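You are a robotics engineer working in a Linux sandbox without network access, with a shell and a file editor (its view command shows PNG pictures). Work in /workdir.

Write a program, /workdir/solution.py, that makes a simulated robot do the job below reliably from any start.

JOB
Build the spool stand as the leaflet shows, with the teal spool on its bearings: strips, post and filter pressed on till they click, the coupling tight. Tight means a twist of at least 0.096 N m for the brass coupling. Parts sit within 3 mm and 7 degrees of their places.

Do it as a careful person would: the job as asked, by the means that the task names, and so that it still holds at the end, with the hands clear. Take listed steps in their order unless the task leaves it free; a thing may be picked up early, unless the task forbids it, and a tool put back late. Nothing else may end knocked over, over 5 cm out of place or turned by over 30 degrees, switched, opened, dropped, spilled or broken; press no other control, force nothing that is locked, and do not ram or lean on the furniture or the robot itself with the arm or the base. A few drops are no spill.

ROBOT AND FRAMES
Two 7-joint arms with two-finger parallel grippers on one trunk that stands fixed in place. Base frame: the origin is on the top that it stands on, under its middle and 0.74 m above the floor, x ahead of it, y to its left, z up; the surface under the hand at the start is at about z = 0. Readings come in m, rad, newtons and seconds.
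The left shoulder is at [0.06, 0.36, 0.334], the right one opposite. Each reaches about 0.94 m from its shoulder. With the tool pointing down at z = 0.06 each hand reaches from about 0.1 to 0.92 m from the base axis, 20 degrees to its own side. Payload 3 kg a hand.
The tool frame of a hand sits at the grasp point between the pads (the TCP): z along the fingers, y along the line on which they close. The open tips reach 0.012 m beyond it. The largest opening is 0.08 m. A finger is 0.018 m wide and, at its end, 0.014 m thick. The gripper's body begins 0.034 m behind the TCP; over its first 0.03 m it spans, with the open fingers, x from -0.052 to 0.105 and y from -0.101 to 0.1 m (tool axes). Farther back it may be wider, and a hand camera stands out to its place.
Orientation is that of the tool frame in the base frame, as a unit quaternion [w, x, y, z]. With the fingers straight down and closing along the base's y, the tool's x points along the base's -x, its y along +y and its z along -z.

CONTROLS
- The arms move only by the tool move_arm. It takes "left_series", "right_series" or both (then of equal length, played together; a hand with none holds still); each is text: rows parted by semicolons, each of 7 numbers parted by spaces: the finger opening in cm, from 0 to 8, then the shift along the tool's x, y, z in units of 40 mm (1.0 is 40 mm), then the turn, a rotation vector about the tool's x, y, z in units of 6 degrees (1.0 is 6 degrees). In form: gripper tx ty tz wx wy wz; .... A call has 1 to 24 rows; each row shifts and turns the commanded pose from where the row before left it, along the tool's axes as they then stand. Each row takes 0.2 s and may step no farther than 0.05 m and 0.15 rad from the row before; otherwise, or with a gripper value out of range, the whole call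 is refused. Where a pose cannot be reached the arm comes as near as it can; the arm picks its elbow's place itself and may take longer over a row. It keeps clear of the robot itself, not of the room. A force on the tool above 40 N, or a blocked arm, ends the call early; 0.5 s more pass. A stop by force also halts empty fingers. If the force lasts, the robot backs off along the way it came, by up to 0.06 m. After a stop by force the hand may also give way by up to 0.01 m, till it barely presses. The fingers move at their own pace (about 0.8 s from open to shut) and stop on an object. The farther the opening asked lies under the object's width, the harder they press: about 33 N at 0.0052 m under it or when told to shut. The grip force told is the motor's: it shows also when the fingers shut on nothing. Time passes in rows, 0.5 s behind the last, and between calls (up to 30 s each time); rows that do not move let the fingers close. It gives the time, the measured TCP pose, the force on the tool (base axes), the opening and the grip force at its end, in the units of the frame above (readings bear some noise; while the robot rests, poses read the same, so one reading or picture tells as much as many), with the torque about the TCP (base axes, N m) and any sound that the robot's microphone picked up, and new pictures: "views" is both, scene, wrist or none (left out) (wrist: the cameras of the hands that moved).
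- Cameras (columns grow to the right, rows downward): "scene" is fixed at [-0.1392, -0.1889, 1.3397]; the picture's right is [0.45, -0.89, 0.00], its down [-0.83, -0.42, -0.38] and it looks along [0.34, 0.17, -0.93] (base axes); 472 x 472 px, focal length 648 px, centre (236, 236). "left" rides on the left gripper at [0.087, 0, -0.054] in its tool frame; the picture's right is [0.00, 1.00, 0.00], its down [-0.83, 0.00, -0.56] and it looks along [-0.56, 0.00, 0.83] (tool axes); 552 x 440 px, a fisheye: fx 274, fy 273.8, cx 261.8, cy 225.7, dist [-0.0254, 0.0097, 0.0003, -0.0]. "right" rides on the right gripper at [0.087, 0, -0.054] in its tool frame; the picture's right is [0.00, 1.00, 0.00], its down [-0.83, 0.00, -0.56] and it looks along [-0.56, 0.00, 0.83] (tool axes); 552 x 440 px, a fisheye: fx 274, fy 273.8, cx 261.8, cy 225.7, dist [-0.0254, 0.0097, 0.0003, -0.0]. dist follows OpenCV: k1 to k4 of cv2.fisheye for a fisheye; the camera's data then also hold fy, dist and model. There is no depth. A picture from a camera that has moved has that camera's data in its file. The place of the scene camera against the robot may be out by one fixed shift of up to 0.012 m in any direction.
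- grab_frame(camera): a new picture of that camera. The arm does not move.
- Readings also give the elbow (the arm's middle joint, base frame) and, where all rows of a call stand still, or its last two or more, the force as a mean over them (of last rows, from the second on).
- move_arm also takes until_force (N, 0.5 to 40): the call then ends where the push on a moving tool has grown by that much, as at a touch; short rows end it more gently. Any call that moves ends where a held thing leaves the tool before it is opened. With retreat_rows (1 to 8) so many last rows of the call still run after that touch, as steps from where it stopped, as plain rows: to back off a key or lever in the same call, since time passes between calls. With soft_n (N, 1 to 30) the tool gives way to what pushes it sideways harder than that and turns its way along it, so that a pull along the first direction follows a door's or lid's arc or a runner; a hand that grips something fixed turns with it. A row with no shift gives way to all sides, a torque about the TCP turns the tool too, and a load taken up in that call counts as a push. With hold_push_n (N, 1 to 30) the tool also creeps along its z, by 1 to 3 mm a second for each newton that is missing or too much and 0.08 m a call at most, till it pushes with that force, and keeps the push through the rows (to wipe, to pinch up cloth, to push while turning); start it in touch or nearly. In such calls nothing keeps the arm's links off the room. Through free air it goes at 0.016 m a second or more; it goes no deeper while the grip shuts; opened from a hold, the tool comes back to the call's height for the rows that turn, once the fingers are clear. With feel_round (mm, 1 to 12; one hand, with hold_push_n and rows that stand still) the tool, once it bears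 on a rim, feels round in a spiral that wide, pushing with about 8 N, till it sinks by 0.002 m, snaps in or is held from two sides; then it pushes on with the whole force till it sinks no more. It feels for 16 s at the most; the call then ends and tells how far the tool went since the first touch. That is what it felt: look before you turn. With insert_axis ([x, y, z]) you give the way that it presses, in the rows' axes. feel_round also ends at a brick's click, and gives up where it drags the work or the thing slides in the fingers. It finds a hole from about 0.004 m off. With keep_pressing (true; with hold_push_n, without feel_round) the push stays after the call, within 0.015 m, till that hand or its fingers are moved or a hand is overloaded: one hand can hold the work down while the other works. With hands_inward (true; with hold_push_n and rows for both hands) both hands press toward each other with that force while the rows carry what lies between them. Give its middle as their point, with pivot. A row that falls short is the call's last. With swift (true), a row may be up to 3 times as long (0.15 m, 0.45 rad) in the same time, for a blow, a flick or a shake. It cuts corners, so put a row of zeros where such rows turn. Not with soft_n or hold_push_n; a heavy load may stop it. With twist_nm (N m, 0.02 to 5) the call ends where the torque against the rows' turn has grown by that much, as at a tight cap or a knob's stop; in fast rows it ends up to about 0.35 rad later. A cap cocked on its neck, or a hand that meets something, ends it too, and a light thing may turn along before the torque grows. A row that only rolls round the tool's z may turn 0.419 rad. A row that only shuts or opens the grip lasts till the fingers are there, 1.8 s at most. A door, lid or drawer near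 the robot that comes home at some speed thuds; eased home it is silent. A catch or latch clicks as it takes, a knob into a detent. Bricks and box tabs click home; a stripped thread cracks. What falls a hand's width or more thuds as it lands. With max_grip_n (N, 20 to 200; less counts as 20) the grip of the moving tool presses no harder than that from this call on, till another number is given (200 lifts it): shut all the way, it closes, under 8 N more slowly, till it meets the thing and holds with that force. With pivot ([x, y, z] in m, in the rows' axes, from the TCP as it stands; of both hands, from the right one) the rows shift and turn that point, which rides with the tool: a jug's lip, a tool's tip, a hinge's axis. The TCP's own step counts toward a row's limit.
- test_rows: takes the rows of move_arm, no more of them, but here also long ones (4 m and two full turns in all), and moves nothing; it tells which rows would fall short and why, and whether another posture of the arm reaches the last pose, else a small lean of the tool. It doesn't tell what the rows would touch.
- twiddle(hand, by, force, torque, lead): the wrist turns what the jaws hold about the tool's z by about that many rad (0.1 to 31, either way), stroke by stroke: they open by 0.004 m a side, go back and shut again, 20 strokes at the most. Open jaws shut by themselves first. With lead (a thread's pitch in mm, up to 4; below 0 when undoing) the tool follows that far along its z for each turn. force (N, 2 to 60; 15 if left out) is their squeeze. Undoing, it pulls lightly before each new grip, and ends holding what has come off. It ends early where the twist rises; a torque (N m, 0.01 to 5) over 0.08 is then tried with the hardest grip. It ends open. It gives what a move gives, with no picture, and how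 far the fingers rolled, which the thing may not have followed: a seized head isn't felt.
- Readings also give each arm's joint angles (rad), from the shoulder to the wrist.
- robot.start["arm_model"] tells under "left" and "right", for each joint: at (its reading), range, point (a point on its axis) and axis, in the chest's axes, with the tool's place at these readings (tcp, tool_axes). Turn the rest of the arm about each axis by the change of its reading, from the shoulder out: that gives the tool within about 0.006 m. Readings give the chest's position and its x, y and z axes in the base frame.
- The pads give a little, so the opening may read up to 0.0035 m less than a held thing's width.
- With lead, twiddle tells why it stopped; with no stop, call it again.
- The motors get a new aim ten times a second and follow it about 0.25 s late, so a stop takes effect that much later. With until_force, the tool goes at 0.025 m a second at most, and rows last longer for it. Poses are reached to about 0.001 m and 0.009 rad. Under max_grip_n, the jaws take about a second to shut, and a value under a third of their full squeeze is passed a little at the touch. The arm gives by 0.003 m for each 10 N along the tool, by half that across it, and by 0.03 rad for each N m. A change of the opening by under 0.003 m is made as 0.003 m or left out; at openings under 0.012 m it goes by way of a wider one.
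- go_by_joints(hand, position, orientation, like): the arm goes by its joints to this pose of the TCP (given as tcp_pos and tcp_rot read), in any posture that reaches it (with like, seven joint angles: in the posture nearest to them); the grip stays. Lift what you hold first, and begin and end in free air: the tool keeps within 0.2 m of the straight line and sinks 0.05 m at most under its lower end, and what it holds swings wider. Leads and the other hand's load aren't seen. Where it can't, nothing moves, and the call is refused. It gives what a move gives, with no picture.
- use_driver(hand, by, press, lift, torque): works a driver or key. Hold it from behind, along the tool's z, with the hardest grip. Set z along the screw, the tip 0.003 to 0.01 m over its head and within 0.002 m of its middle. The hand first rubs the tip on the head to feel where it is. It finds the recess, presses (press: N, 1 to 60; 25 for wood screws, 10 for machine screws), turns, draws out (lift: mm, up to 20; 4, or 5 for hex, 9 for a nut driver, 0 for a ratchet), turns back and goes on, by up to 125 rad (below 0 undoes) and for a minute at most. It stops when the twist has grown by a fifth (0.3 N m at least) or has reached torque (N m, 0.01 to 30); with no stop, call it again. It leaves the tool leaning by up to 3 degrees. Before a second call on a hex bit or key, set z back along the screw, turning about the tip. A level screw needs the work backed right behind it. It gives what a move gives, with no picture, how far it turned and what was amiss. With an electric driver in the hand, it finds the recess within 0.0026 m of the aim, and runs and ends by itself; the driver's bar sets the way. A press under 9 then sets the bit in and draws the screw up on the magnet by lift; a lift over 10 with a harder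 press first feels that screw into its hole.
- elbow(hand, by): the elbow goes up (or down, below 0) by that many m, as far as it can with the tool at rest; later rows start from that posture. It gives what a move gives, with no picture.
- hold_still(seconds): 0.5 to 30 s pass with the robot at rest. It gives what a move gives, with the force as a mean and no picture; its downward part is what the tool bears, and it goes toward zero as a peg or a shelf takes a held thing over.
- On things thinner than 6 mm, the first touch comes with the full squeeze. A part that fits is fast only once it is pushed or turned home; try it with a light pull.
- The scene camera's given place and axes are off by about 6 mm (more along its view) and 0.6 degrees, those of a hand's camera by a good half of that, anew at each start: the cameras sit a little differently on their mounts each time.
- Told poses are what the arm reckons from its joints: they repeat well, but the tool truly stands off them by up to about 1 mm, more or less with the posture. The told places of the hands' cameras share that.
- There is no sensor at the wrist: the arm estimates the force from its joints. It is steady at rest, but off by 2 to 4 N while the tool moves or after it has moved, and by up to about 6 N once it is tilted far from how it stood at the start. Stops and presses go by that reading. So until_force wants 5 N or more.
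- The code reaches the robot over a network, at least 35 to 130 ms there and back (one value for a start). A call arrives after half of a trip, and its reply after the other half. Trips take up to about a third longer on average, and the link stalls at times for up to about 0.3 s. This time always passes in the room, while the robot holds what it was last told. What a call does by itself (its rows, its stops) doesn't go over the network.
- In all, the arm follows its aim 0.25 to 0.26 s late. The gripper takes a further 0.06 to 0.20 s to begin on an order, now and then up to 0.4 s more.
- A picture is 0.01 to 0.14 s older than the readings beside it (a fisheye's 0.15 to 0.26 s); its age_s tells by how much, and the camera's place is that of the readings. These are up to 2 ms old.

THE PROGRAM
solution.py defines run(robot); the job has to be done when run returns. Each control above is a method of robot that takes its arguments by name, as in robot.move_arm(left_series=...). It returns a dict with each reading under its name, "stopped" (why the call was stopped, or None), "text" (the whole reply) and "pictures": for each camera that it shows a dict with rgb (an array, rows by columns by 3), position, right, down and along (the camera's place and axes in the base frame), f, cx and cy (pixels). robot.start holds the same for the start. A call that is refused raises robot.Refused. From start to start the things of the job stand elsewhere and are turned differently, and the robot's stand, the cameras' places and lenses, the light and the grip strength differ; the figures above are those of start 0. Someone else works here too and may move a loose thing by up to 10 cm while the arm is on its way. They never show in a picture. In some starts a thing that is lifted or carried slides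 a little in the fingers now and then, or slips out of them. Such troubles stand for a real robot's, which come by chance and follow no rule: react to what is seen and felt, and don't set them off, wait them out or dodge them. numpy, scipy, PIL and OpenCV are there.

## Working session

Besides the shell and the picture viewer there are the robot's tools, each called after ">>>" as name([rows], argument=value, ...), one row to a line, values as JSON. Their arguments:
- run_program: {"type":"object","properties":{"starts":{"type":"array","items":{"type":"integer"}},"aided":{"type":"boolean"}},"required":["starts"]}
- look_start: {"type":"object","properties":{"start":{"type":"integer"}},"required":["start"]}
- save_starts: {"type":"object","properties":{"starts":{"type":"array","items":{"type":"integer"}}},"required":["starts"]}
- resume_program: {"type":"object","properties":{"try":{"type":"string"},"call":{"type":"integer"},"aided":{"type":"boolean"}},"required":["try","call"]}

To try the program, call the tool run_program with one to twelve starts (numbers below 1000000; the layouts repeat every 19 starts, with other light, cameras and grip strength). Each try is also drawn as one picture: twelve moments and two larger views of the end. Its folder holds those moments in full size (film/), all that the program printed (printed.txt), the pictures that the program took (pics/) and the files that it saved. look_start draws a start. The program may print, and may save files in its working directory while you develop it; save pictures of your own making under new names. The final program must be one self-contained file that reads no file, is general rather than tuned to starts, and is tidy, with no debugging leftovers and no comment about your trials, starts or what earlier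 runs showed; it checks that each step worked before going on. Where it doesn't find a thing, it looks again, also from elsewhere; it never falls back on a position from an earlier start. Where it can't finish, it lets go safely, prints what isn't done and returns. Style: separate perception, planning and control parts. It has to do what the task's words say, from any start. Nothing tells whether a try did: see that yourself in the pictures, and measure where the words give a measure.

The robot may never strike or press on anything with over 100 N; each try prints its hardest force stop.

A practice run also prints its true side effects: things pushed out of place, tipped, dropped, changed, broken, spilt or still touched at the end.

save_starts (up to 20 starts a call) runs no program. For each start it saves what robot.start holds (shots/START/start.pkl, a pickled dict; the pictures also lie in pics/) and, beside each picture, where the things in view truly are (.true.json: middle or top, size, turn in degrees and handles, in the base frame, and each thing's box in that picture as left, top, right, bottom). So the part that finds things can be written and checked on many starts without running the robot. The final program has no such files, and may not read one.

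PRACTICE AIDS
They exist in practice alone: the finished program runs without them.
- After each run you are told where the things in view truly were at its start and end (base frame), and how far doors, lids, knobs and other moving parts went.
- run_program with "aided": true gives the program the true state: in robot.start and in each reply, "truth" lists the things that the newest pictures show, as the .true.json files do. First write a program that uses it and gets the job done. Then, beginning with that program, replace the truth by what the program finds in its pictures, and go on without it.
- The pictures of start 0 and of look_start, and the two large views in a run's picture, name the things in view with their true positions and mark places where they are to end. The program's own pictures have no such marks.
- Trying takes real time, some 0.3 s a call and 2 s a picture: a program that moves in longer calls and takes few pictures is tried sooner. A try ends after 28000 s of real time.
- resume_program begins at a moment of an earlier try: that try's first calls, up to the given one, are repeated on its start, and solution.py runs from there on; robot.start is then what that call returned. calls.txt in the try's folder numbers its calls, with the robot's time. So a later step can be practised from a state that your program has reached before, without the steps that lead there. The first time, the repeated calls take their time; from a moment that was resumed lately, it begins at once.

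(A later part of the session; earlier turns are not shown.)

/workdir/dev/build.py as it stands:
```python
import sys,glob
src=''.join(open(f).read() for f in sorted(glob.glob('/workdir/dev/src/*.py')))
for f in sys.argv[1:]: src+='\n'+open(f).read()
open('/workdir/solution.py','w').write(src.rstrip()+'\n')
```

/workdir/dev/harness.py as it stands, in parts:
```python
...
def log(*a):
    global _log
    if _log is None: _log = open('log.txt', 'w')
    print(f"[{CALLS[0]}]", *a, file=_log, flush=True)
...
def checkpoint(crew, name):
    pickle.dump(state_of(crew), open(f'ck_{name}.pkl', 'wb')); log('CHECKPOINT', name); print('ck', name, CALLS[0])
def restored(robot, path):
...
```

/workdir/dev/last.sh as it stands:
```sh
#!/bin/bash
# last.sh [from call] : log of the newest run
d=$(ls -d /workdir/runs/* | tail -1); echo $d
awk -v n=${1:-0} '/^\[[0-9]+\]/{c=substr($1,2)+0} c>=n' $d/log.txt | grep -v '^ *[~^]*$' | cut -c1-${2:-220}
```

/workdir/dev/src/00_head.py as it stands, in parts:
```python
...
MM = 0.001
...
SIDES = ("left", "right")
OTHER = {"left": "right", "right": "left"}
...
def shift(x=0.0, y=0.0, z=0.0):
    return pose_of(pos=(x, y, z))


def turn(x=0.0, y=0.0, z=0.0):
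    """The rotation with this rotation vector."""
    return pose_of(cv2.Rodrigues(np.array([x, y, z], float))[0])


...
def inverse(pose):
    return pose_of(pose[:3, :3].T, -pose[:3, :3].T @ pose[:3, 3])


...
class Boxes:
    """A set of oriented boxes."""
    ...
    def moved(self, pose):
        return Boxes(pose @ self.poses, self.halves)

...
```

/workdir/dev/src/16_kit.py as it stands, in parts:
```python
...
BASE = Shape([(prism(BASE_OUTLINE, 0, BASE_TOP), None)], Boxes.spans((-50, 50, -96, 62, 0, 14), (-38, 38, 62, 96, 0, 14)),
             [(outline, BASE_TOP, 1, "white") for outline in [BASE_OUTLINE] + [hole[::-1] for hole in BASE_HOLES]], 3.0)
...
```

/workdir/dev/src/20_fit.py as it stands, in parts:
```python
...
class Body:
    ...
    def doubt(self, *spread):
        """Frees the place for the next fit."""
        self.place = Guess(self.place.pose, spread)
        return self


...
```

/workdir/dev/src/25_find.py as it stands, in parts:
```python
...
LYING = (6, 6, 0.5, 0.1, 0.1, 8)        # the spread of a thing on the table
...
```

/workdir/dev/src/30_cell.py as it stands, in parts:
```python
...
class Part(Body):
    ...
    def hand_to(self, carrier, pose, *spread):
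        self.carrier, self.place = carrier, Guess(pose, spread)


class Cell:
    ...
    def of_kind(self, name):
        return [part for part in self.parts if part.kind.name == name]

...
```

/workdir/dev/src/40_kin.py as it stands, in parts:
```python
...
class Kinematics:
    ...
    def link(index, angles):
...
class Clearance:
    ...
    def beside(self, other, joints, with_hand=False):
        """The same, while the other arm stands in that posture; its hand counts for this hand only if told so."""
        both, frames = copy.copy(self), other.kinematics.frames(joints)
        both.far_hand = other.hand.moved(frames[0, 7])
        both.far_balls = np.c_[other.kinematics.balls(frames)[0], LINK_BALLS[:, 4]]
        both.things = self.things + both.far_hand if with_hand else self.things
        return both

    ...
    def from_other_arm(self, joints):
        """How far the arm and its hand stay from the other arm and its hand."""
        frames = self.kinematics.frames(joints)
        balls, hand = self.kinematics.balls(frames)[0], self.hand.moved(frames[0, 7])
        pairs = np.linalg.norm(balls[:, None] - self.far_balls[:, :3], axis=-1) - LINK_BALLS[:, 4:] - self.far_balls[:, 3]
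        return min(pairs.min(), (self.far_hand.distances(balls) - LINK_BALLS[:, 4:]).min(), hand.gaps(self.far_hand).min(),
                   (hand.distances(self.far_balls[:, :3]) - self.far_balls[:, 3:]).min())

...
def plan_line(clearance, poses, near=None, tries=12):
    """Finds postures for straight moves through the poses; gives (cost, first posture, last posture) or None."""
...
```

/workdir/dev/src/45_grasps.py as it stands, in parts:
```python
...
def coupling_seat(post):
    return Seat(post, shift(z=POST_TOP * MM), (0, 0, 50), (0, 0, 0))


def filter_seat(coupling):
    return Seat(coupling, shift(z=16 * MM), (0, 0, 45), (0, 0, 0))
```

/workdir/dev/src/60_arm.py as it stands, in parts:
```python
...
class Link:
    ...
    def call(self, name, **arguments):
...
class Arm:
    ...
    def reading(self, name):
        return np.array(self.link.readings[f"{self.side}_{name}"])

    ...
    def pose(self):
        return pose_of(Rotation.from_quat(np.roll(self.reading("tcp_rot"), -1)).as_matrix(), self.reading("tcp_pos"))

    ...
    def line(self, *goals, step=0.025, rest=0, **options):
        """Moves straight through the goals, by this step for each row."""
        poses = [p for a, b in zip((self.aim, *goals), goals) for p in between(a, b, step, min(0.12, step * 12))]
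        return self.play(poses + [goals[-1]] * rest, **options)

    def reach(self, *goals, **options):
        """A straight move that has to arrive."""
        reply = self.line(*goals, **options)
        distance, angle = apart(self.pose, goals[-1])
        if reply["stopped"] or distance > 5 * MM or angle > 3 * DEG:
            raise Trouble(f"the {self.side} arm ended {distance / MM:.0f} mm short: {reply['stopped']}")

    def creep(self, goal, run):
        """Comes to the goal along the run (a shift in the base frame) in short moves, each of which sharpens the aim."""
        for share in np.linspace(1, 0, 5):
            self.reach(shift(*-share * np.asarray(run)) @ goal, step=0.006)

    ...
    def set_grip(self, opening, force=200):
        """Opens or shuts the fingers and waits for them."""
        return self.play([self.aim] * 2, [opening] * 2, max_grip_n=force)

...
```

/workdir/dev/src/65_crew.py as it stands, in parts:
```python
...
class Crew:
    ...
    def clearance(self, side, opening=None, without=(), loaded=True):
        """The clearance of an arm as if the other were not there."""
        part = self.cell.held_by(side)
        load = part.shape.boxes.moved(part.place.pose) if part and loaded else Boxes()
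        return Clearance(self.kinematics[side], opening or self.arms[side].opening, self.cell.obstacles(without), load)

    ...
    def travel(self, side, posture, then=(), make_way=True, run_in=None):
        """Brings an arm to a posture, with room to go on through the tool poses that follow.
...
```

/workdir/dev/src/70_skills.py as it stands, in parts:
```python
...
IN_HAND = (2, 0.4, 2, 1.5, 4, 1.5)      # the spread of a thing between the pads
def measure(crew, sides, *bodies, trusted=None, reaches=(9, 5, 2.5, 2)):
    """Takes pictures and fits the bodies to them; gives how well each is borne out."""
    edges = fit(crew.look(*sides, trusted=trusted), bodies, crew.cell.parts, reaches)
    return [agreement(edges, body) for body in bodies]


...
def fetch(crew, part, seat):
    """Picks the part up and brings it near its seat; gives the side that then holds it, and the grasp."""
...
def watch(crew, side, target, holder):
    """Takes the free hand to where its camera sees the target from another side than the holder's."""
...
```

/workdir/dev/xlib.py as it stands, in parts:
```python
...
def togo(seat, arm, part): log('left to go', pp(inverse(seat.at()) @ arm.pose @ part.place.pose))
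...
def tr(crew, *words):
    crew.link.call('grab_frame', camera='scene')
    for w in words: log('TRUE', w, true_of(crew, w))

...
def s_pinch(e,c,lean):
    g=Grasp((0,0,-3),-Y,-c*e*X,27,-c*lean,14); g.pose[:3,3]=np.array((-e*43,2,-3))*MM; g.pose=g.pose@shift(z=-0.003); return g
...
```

>>> resume_program(try="051_start15", call=681, aided=true)

```text
start 15: the program ran to its end; ended at 932 s after 21 calls; force stops 0; side effects: rs bearing is still touched; picture: runs/052_start15/film.png
truly, at the start (base frame, m): white stand base middle [0.246, 0.004, 0.007], turned 96.0 degrees; blue side frame middle [0.435, -0.091, 0.012], turned -44.0 degrees; blue side frame middle [0.308, 0.157, 0.012], turned -87.0 degrees; ball bearing middle [0.189, -0.129, 0.015], turned -73.0 degrees; ball bearing middle [0.229, -0.117, 0.015], turned -73.0 degrees; ball bearing middle [0.27, -0.105, 0.015], turned -73.0 degrees; ball bearing middle [0.31, -0.093, 0.015], turned -73.0 degrees; teal filament spool middle [0.333, -0.261, 0.084], turned -10.0 degrees; yellow cover strip middle [0.381, 0.131, 0.005], turned -88.0 degrees; yellow cover strip middle [0.467, 0.1, 0.005], turned -76.0 degrees; blue guide post middle [0.238, 0.302, 0.01], turned -96.0 degrees; brass coupling middle [0.461, 0.241, 0.009], turned 46.0 degrees; pink dust filter middle [0.23, 0.144, 0.011], turned 8.0 degrees; leaflet middle [0.62, -0.055, 0.133], turned -91.0 degrees; blue radio module middle [0.425, -0.395, 0.007], turned -90.0 degrees; green motor driver middle [0.415, -0.45, 0.011], turned -90.0 degrees
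truly, at the end (base frame, m): white stand base middle [0.109, -0.043, 0.007], turned -56.0 degrees; blue side frame middle [0.073, -0.036, 0.027], turned -146.0 degrees; blue side frame middle [0.101, -0.078, 0.027], turned 34.0 degrees; ball bearing middle [0.024, -0.048, 0.025], turned 28.0 degrees; ball bearing middle [0.108, -0.007, 0.037], turned 28.0 degrees; ball bearing middle [0.14, -0.056, 0.037], turned -152.0 degrees; ball bearing middle [0.065, -0.106, 0.037], turned 32.0 degrees; teal filament spool middle [0.333, -0.261, 0.084], turned -10.0 degrees; yellow cover strip middle [0.107, -0.088, 0.037], turned 34.0 degrees; yellow cover strip middle [0.467, 0.1, 0.005], turned -76.0 degrees; blue guide post middle [0.172, -0.001, 0.042], turned -56.0 degrees; brass coupling middle [0.172, -0.001, 0.083], turned 94.0 degrees; pink dust filter middle [0.23, 0.144, 0.011], turned 8.0 degrees; grey bearing holder middle [0.218, -0.197, 0.008], turned -93.0 degrees; grey spool chock middle [0.333, -0.261, 0.011], turned -100.0 degrees; leaflet middle [0.62, -0.055, 0.133], turned -91.0 degrees
ck cp_on 690
ck cp_tw 702
```

```bash
cd /workdir; dev/last.sh 612 700
```

```text
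/workdir/runs/052_start15
[684]    fit coupling 0.92 n99 [-0.   -0.    0.01]mm [0.01 0.09 0.08]deg
[684]    fit base 0.92 n224 [ 0.17  0.1  -0.13]mm [-0.01 -0.   -0.04]deg
[684]    fit post 0.94 n164 [ 0.01 -0.03 -0.05]mm [-0.02  0.09 -0.05]deg
[684]    tools r[-0.02  0.05 -0.21]mm [-0.08  0.01 -0.04]deg
[685]   t=826.4 move l [170.2  -0.8 109.7] F [ 0.6  0.5 -0.6] w17.3 g38   
[686]   t=827.3 move l [171.5  -1.3 107.5] F [-0.2  0.9 -0.7] w17.3 g38   
[687]   t=828.1 move l [170.2  -1.  105.2] F [ 0.   0.3 -0.5] w17.3 g38   
[688]   t=828.9 move l [170.7  -1.4 103.6] F [ 0.3 -0.2 -1. ] w17.3 g38   
[689]   t=829.7 move l [170.7  -1.4 101.5] F [ 0.4  0.  -1.1] w17.3 g38   
[689] left to go [  -0.04    0.21   11.13] r[ 0.03 -0.35 -0.11]
[690]   t=831.4 move l [171.2  -1.1  95.1] F [ 0.4  0.8 -0.5] w17.3 g38 {'until_force': 6}  stopped in row 5 (left hand): the force on the tool changed by as much as was asked; the commanded pose now lies on the row's line, as far along as the tool got stopped in row 5 (left hand): the force on the tool changed by as much as was asked; the commanded pose now lies on the row's line, as far along as the tool got
[690] left to go [   0.15   -0.33    4.73] r[-0.04 -0.2  -0.11]
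[690] CHECKPOINT cp_on
[691] TRUE coupling [([0.171, -0.001, 0.087], -112.0, 0)]
[691] TRUE base [([0.247, 0.01, 0.007], 98.0, 0)]
[692]   t=849.9 twid l [171.6  -0.8  93.8] F [0.3 0.5 0.9] w28.4 g0 {'by': 6.0, 'force': 20, 'torque': 0.13, 'lead': 1.5}   fingers rolled: 6.004 strokes: 3
[692] joint angles: [0.777, 0.066, 0.473, 2.779, -0.066, 0.326, -1.923] | left_elbow: [0.101, 0.2669, 0.6441] | right_tcp_pos: [0.3018, -0.0492, 0.198] | right_tcp_rot: [-0.01, 0.983, -0.175, -0.05] | right_wrist_force: [-0.2, -2.0, 2.4] | right_mean force: [-0.16, -2.03, 2.34] | right_ft_torque: [0.03, -0.19, 0.01] | right_gripper_width: 0.0328 | right_grasp_force: 0.0 | right_joint angles: [2.091, -0.648, -1.288, 2.656, -0.71, 0.869, -1.391] | right_elbow: [0.2141, -0.4699, 0.5999] | chest position: [-0.0002, 0.0002, 0.334] | chest axes: [[1.0, 0.0, 0.0], [0.0, 1.0, 0.0], [0.0, 0.0, 1.0]] | fingers rolled: 6.004 | strokes: 3
[692] left to go [   0.55   -0.22    3.44] r[   3.55    2.65 -163.64]
[693] TRUE coupling [([0.171, 0.0, 0.086], -95.0, 0)]
[693] TRUE base [([0.247, 0.009, 0.007], 98.0, 0)]
[694]   t=877.3 twid l [171.5  -0.5  93.1] F [-0.1  0.7  0.2] w28.4 g0 {'by': 6.0, 'force': 20, 'torque': 0.13, 'lead': 1.5}   fingers rolled: 6.004 strokes: 3
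[694] left to go [   0.86   -0.11    2.75] r[   3.51    2.46 -147.46]
[695] TRUE coupling [([0.171, 0.0, 0.084], -79.0, 0)]
[695] TRUE base [([0.247, 0.009, 0.007], 97.0, 0)]
[696]   t=904.9 twid l [171.6   0.9  92.8] F [1.1 0.5 0. ] w28.4 g0 {'by': 6.0, 'force': 20, 'torque': 0.13, 'lead': 1.5}   fingers rolled: 6.004 strokes: 4
[696] left to go [   2.14   -0.40    2.45] r[   3.15    2.24 -131.55]
[697] TRUE coupling [([0.173, 0.002, 0.083], -63.0, 0)]
[697] TRUE base [([0.249, 0.01, 0.007], 96.0, 0)]
[698]   t=930.7 twid l [172.4  -0.   92.5] F [1.2 0.6 0.2] w28.4 g0 {'by': 6.0, 'force': 20, 'torque': 0.13, 'lead': 1.5}  the twist at the wrist rose to the torque asked for fingers rolled: 3.124 strokes: 4 stopped: the twist at the wrist rose to the torque asked for
[698] left to go [   0.98   -1.23    2.14] r[  2.21   1.44 -96.29]
[699] TRUE coupling [([0.172, -0.001, 0.083], 94.0, 0)]
[699] TRUE base [([0.109, -0.043, 0.007], -56.0, 0)]
[702]    fit base 0.01 n193 [ 1.07 -0.13  0.01]mm [0.   0.01 0.93]deg
[702]    fit post 0.84 n80 [-0. -0. -0.]mm [ 0.04 -0.05 -0.  ]deg
[702]    tools r[ 0.05 -0.15 -0.12]mm [-0.01 -0.01  0.  ]deg
[702] CHECKPOINT cp_tw
```

```bash
cd /workdir
cat > dev/x1.py <<'EOF'
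@guarded
def run(robot, box):
    crew = box['crew'] = restored(robot, '/workdir/runs/052_start15/ck_cp_on.pkl')
    cell = crew.cell; base = cell.of_kind('base')[0]; F = cell.of_kind('frame')
    post = cell.of_kind('post')[0]
    part = cell.of_kind('coupling')[0]; seat = coupling_seat(post); side = 'left'; arm = crew.arms[side]; other = crew.arms['right']
    strip = [p for p in cell.of_kind('strip') if p.carrier is F[0]][0]
    sweep = Boxes([turn(z=k * np.pi / 6) @ shift(z=-0.09) for k in range(6)], [(0.108, 0.03, 0.056)] * 6).moved(arm.pose)
    cl = crew.clearance('right', 0.041, without=[*F, strip, *cell.of_kind('bearing')]); cl.things = cl.things + sweep
    cl = cl.beside(crew.clearance(side), arm.joints)
    plans = []
    for c in (1, -1):
        for lean in (15, 30, 45):
            g = s_pinch(1, c, lean); T = strip.pose() @ g.pose
            plan = plan_line(cl, [T @ shift(z=-0.05), T])
            log(c, lean, plan and plan[0], plan and cl.from_other_arm(plan[2]))
            if plan: plans.append((plan[0], g, plan[1]))
    _, g, q = min(plans, key=lambda p: p[0])
    other.set_grip(0.041); T = strip.pose() @ g.pose
    crew.travel('right', q, make_way=False, run_in=-0.06 * T[:3, 2])
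    other.reach(T @ shift(z=-0.035))
    measure(crew, ['right'], base.doubt(*LYING), trusted='right')
    T = strip.pose() @ g.pose
    other.reach(T @ shift(z=-0.03)); other.reach(T, step=0.004, until_force=8); other.set_grip(0, 20)
    log(arm.joints)
    r = crew.link.call('twiddle', hand=side, by=25.0, force=20, torque=0.13, lead=1.25)
    log(arm.joints, arm.reading('ft_torque'), other.reading('ft_torque'))
    togo(seat, arm, part); tr(crew, 'coupling', 'base')
    log([t for t in crew.link.readings['truth'] if 'coupl' in t['name']])
    arm.aim = arm.pose; arm.grip = arm.opening
    checkpoint(crew, 'cp_tw')
    part.hand_to(post, seat.pose, .2, .2, 1, .3, .3, 30)
    arm.reach(shift(z=0.025) @ arm.aim, step=0.005); arm.reach(shift(z=0.02) @ arm.aim)
    other.set_grip(0.036); other.reach(other.aim @ shift(z=-0.03), step=0.006); other.reach(other.aim @ shift(z=-0.04))
    measure(crew, SIDES, base.doubt(*LYING), post, part)
    checkpoint(crew, 'cp_done')
    coupling = part; part = cell.of_kind('filter')[0]; seat = filter_seat(coupling)
    side, hold = fetch(crew, part, seat); arm = crew.arms[side]
    at = lambda z: seat.at((0, 0, z * MM)) @ inverse(part.place.pose)
    measure(crew, [side], part.doubt(*IN_HAND), base.doubt(*LYING), post, coupling, trusted=side)
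    arm.reach(at(22)); measure(crew, [side], part.doubt(.5, .2, .5, 1, 1, 1), base.doubt(*LYING), post, coupling, trusted=side)
    log('watch', watch(crew, OTHER[side], seat.at((0, 0, 0.01))[:3, 3], side))
    measure(crew, SIDES, part.doubt(.5, .2, .5, 1, 1, 1), base.doubt(*LYING), post, coupling, trusted=side)
    checkpoint(crew, 'fl_watched')
    arm.creep(at(10), (0, 0, -0.008)); togo(seat, arm, part)
    arm.line(at(-6), step=0.002, until_force=6); togo(seat, arm, part)
    arm.line(at(-15), step=0.002, until_force=30); togo(seat, arm, part)
    measure(crew, SIDES, part.doubt(.5, .2, 3, 1, 1, 1), base.doubt(*LYING), post, coupling, trusted=side); togo(seat, arm, part)
    tr(crew, 'coupling', 'base', 'filter')
    checkpoint(crew, 'fl_in')
EOF
python3 dev/build.py dev/harness.py dev/xlib.py dev/x1.py
```

```text
(no output)
```

>>> resume_program(try="052_start15", call=690, aided=true)

```text
start 15: the program ran to its end; ended at 926 s after 21 calls; force stops 0; side effects: none; picture: runs/053_start15/film.png
truly, at the start (base frame, m): white stand base middle [0.246, 0.004, 0.007], turned 96.0 degrees; blue side frame middle [0.435, -0.091, 0.012], turned -44.0 degrees; blue side frame middle [0.308, 0.157, 0.012], turned -87.0 degrees; ball bearing middle [0.189, -0.129, 0.015], turned -73.0 degrees; ball bearing middle [0.229, -0.117, 0.015], turned -73.0 degrees; ball bearing middle [0.27, -0.105, 0.015], turned -73.0 degrees; ball bearing middle [0.31, -0.093, 0.015], turned -73.0 degrees; teal filament spool middle [0.333, -0.261, 0.084], turned -10.0 degrees; yellow cover strip middle [0.381, 0.131, 0.005], turned -88.0 degrees; yellow cover strip middle [0.467, 0.1, 0.005], turned -76.0 degrees; blue guide post middle [0.238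, 0.302, 0.01], turned -96.0 degrees; brass coupling middle [0.461, 0.241, 0.009], turned 46.0 degrees; pink dust filter middle [0.23, 0.144, 0.011], turned 8.0 degrees; leaflet middle [0.62, -0.055, 0.133], turned -91.0 degrees; blue radio module middle [0.425, -0.395, 0.007], turned -90.0 degrees; green motor driver middle [0.415, -0.45, 0.011], turned -90.0 degrees
truly, at the end (base frame, m): white stand base middle [0.247, 0.01, 0.007], turned 98.0 degrees; blue side frame middle [0.276, -0.011, 0.027], turned 8.0 degrees; blue side frame middle [0.269, 0.039, 0.027], turned -172.0 degrees; ball bearing middle [0.322, -0.011, 0.037], turned -176.0 degrees; ball bearing middle [0.232, -0.021, 0.037], turned -177.0 degrees; ball bearing middle [0.224, 0.036, 0.037], turned 3.0 degrees; ball bearing middle [0.313, 0.049, 0.037], turned -173.0 degrees; teal filament spool middle [0.333, -0.261, 0.084], turned -10.0 degrees; yellow cover strip middle [0.267, 0.05, 0.037], turned -172.0 degrees; yellow cover strip middle [0.467, 0.1, 0.005], turned -76.0 degrees; blue guide post middle [0.171, -0.001, 0.042], turned 99.0 degrees; brass coupling middle [0.171, -0.001, 0.083], turned -109.0 degrees; pink dust filter middle [0.23, 0.144, 0.011], turned 8.0 degrees; grey bearing holder middle [0.249, -0.111, 0.008], turned -73.0 degrees; leaflet middle [0.62, -0.055, 0.133], turned -91.0 degrees; grey spool chock middle [0.333, -0.261, 0.011], turned -100.0 degrees
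ck cp_tw 703
ck cp_done 711
failed: there is no way to fetch the filter
ck fail 711
```

```bash
cd /workdir; sed -i 's/| cut -c1/| sed "s#stopped in row \\([0-9]*\\) ([a-z]* hand): the force on the tool changed by as much as was asked; the commanded pose now lies on the row.s line, as far along as the tool got#STOP\\1#g" | cut -c1/' dev/last.sh; dev/last.sh 612 400 | grep -v 'go_b\| move.*g[0-9]* *$'
```

```text
/workdir/runs/053_start15
[690] 1 15 None None
[690] 1 30 None None
[690] 1 45 0.09384135540830776 0.038378679291156424
[690] -1 15 None None
[690] -1 30 None None
[690] -1 45 0.09578014407339142 0.03682651707956288
[691]   t=833.0 move r [301.7 -48.9 197.9] F [-0.3 -1.8  2.3] w40.7 g0 {'max_grip_n': 200}  
[698]    fit base 1.00 n37 [-0.08 -0.73 -0.1 ]mm [0.   0.01 0.46]deg
[700]   t=843.9 move r [312.8  46.6  41.1] F [ 2.2 -0.2  1.1] w40.7 g0 {'until_force': 8}  
[701]   t=849.7 move r [312.6  46.3  41.5] F [2.2 0.2 0.7] w27.0 g19 {'max_grip_n': 20}  
[701] [1.124 0.056 0.145 2.777 0.012 0.335 0.878]
[702]   t=918.0 twid l [171.3  -1.3  90.6] F [ 1.4  1.6 -1. ] w28.4 g0 {'by': 25.0, 'force': 20, 'torque': 0.13, 'lead': 1.25}  the twist at the wrist rose to the torque asked for fingers rolled: 18.605 strokes: 8 stopped: the twist at the wrist rose to the torque asked for
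[702] [ 0.611  0.089  0.623  2.773 -0.141  0.323 -1.047] [-0.09  0.21 -0.02] [-0.03  0.09 -0.2 ]
[702] left to go [   1.24   -0.07    0.33] r[   2.64    1.79 -117.11]
[703] TRUE coupling [([0.171, -0.001, 0.083], -109.0, 0)]
[703] TRUE base [([0.247, 0.01, 0.007], 98.0, 0)]
[703] [{'name': 'brass coupling', 'centre': [0.171, -0.001, 0.083], 'size': [0.018, 0.021, 0.023], 'yaw': -109.0, 'tilt': 0, 'foot_top_z': [0.071, 0.094]}]
[703] CHECKPOINT cp_tw
[706]   t=921.9 move r [312.6  46.3  41.4] F [2.6 0.6 1.3] w36.0 g0 {'max_grip_n': 200}  
[711]    fit base 0.98 n196 [ 0.28  1.35 -0.14]mm [ 0.04  0.05 -0.18]deg
[711]    fit post 0.91 n123 [0.05 0.02 0.07]mm [ 0.05 -0.08  0.06]deg
[711]    fit coupling 0.89 n141 [-0.08 -0.09 -0.03]mm [ 0.02 -0.07  0.59]deg
[711]    tools l[-0.08  0.25  0.11]mm [-0.   -0.02 -0.03]deg r[ 0.08 -0.26 -0.02]mm [-0.01 -0.02  0.07]deg
[711] CHECKPOINT cp_done
[711] Traceback (most recent call last):
  File "solution.py", line 1663, in run
    body(robot, box)
  File "solution.py", line 1789, in run
    side, hold = fetch(crew, part, seat); arm = crew.arms[side]
  File "solution.py", line 1585, in fetch
    raise Trouble(f"there is no way to fetch the {part.kind.name}")
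<run_path>.Trouble: there is no way to fetch the filter
[711] CHECKPOINT fail
```

```bash
cd /workdir; cat > dev/x1.py <<'EOF'
@guarded
def run(robot, box):
    crew = box['crew'] = restored(robot, '/workdir/runs/053_start15/ck_cp_tw.pkl')
    arm = crew.arms['left']
    for tq in (0.13, 0.16, 0.2, 0.25, 0.3, 0.4, 0.55):
        r = crew.link.call('twiddle', hand='left', by=1.0, force=20, torque=tq, lead=1.25)
        tr(crew, 'coupling', 'base')
        if 'crack' in r['text']: break
EOF
python3 dev/build.py dev/harness.py dev/xlib.py dev/x1.py
```

```text
(no output)
```

>>> resume_program(try="053_start15", call=703, aided=true)

```text
start 15: the program ran to its end; ended at 1025 s after 14 calls; force stops 0; side effects: rs cheek is still touched; rs side is still touched; picture: runs/054_start15/film.png
truly, at the start (base frame, m): white stand base middle [0.246, 0.004, 0.007], turned 96.0 degrees; blue side frame middle [0.435, -0.091, 0.012], turned -44.0 degrees; blue side frame middle [0.308, 0.157, 0.012], turned -87.0 degrees; ball bearing middle [0.189, -0.129, 0.015], turned -73.0 degrees; ball bearing middle [0.229, -0.117, 0.015], turned -73.0 degrees; ball bearing middle [0.27, -0.105, 0.015], turned -73.0 degrees; ball bearing middle [0.31, -0.093, 0.015], turned -73.0 degrees; teal filament spool middle [0.333, -0.261, 0.084], turned -10.0 degrees; yellow cover strip middle [0.381, 0.131, 0.005], turned -88.0 degrees; yellow cover strip middle [0.467, 0.1, 0.005], turned -76.0 degrees; blue guide post middle [0.238, 0.302, 0.01], turned -96.0 degrees; brass coupling middle [0.461, 0.241, 0.009], turned 46.0 degrees; pink dust filter middle [0.23, 0.144, 0.011], turned 8.0 degrees; leaflet middle [0.62, -0.055, 0.133], turned -91.0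 degrees; blue radio module middle [0.425, -0.395, 0.007], turned -90.0 degrees; green motor driver middle [0.415, -0.45, 0.011], turned -90.0 degrees
truly, at the end (base frame, m): white stand base middle [0.247, 0.01, 0.007], turned 98.0 degrees; blue side frame middle [0.276, -0.011, 0.027], turned 8.0 degrees; blue side frame middle [0.269, 0.038, 0.027], turned -172.0 degrees; ball bearing middle [0.322, -0.011, 0.037], turned -176.0 degrees; ball bearing middle [0.232, -0.021, 0.037], turned -177.0 degrees; ball bearing middle [0.224, 0.034, 0.038], turned 8.0 degrees; ball bearing middle [0.313, 0.047, 0.038], turned -172.0 degrees; teal filament spool middle [0.333, -0.261, 0.084], turned -10.0 degrees; yellow cover strip middle [0.267, 0.049, 0.038], turned -172.0 degrees; yellow cover strip middle [0.467, 0.1, 0.005], turned -76.0 degrees; blue guide post middle [0.172, -0.001, 0.042], turned 99.0 degrees; brass coupling middle [0.172, -0.001, 0.083], turned -112.0 degrees; pink dust filter middle [0.23, 0.144, 0.011], turned 8.0 degrees; grey bearing holder middle [0.249, -0.111, 0.008], turned -73.0 degrees; grey spool chock middle [0.333, -0.261, 0.011], turned -100.0 degrees; leaflet middle [0.62, -0.055, 0.133], turned -91.0 degrees
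```

```bash
cd /workdir; dev/last.sh 612 300 | cut -c1-20,70-
```

```text
/workdir/runs/054_st
[704]   t=929.8 twid0 {'by': 1.0, 'force': 20, 'torque': 0.13, 'lead': 1.25}  the twist at the wrist rose to the torque asked for fingers rolled: 0.035 strokes: 2 stopped: the twist at the wrist rose to the torque asked for
[705] TRUE coupling 
[705] TRUE base [([0
[706]   t=941.4 twid0 {'by': 1.0, 'force': 20, 'torque': 0.16, 'lead': 1.25}  the twist at the wrist rose to the torque asked for fingers rolled: 0.035 strokes: 2 stopped: the twist at the wrist rose to the torque asked for
[707] TRUE coupling 
[707] TRUE base [([0
[708]   t=956.9 twid0 {'by': 1.0, 'force': 20, 'torque': 0.2, 'lead': 1.25}   fingers rolled: 0.995 strokes: 2
[709] TRUE coupling 
[709] TRUE base [([0
[710]   t=972.4 twid0 {'by': 1.0, 'force': 20, 'torque': 0.25, 'lead': 1.25}   fingers rolled: 0.995 strokes: 2
[711] TRUE coupling 
[711] TRUE base [([0
[712]   t=994.9 twid0 {'by': 1.0, 'force': 20, 'torque': 0.3, 'lead': 1.25}   fingers rolled: 0.995 strokes: 3
[713] TRUE coupling 
[713] TRUE base [([0
[714]   t=1009.6 twig0 {'by': 1.0, 'force': 20, 'torque': 0.4, 'lead': 1.25}   fingers rolled: 0.995 strokes: 2
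[715] TRUE coupling 
[715] TRUE base [([0
[716]   t=1024.4 twig0 {'by': 1.0, 'force': 20, 'torque': 0.55, 'lead': 1.25}   fingers rolled: 0.995 strokes: 2
[717] TRUE coupling 
[717] TRUE base [([0
```

```bash
cd /workdir; dev/last.sh 612 300 | grep TRUE
```

```text
[705] TRUE coupling [([0.171, -0.001, 0.083], -112.0, 0)]
[705] TRUE base [([0.246, 0.01, 0.007], 98.0, 0)]
[707] TRUE coupling [([0.171, -0.001, 0.083], -112.0, 0)]
[707] TRUE base [([0.247, 0.01, 0.007], 98.0, 0)]
[709] TRUE coupling [([0.171, -0.001, 0.083], -112.0, 0)]
[709] TRUE base [([0.247, 0.01, 0.007], 98.0, 0)]
[711] TRUE coupling [([0.171, -0.001, 0.083], -112.0, 0)]
[711] TRUE base [([0.247, 0.01, 0.007], 98.0, 0)]
[713] TRUE coupling [([0.172, -0.001, 0.083], -112.0, 0)]
[713] TRUE base [([0.247, 0.01, 0.007], 98.0, 0)]
[715] TRUE coupling [([0.172, 0.0, 0.083], -112.0, 0)]
[715] TRUE base [([0.247, 0.01, 0.007], 98.0, 0)]
[717] TRUE coupling [([0.172, -0.001, 0.083], -112.0, 0)]
[717] TRUE base [([0.247, 0.01, 0.007], 98.0, 0)]
```

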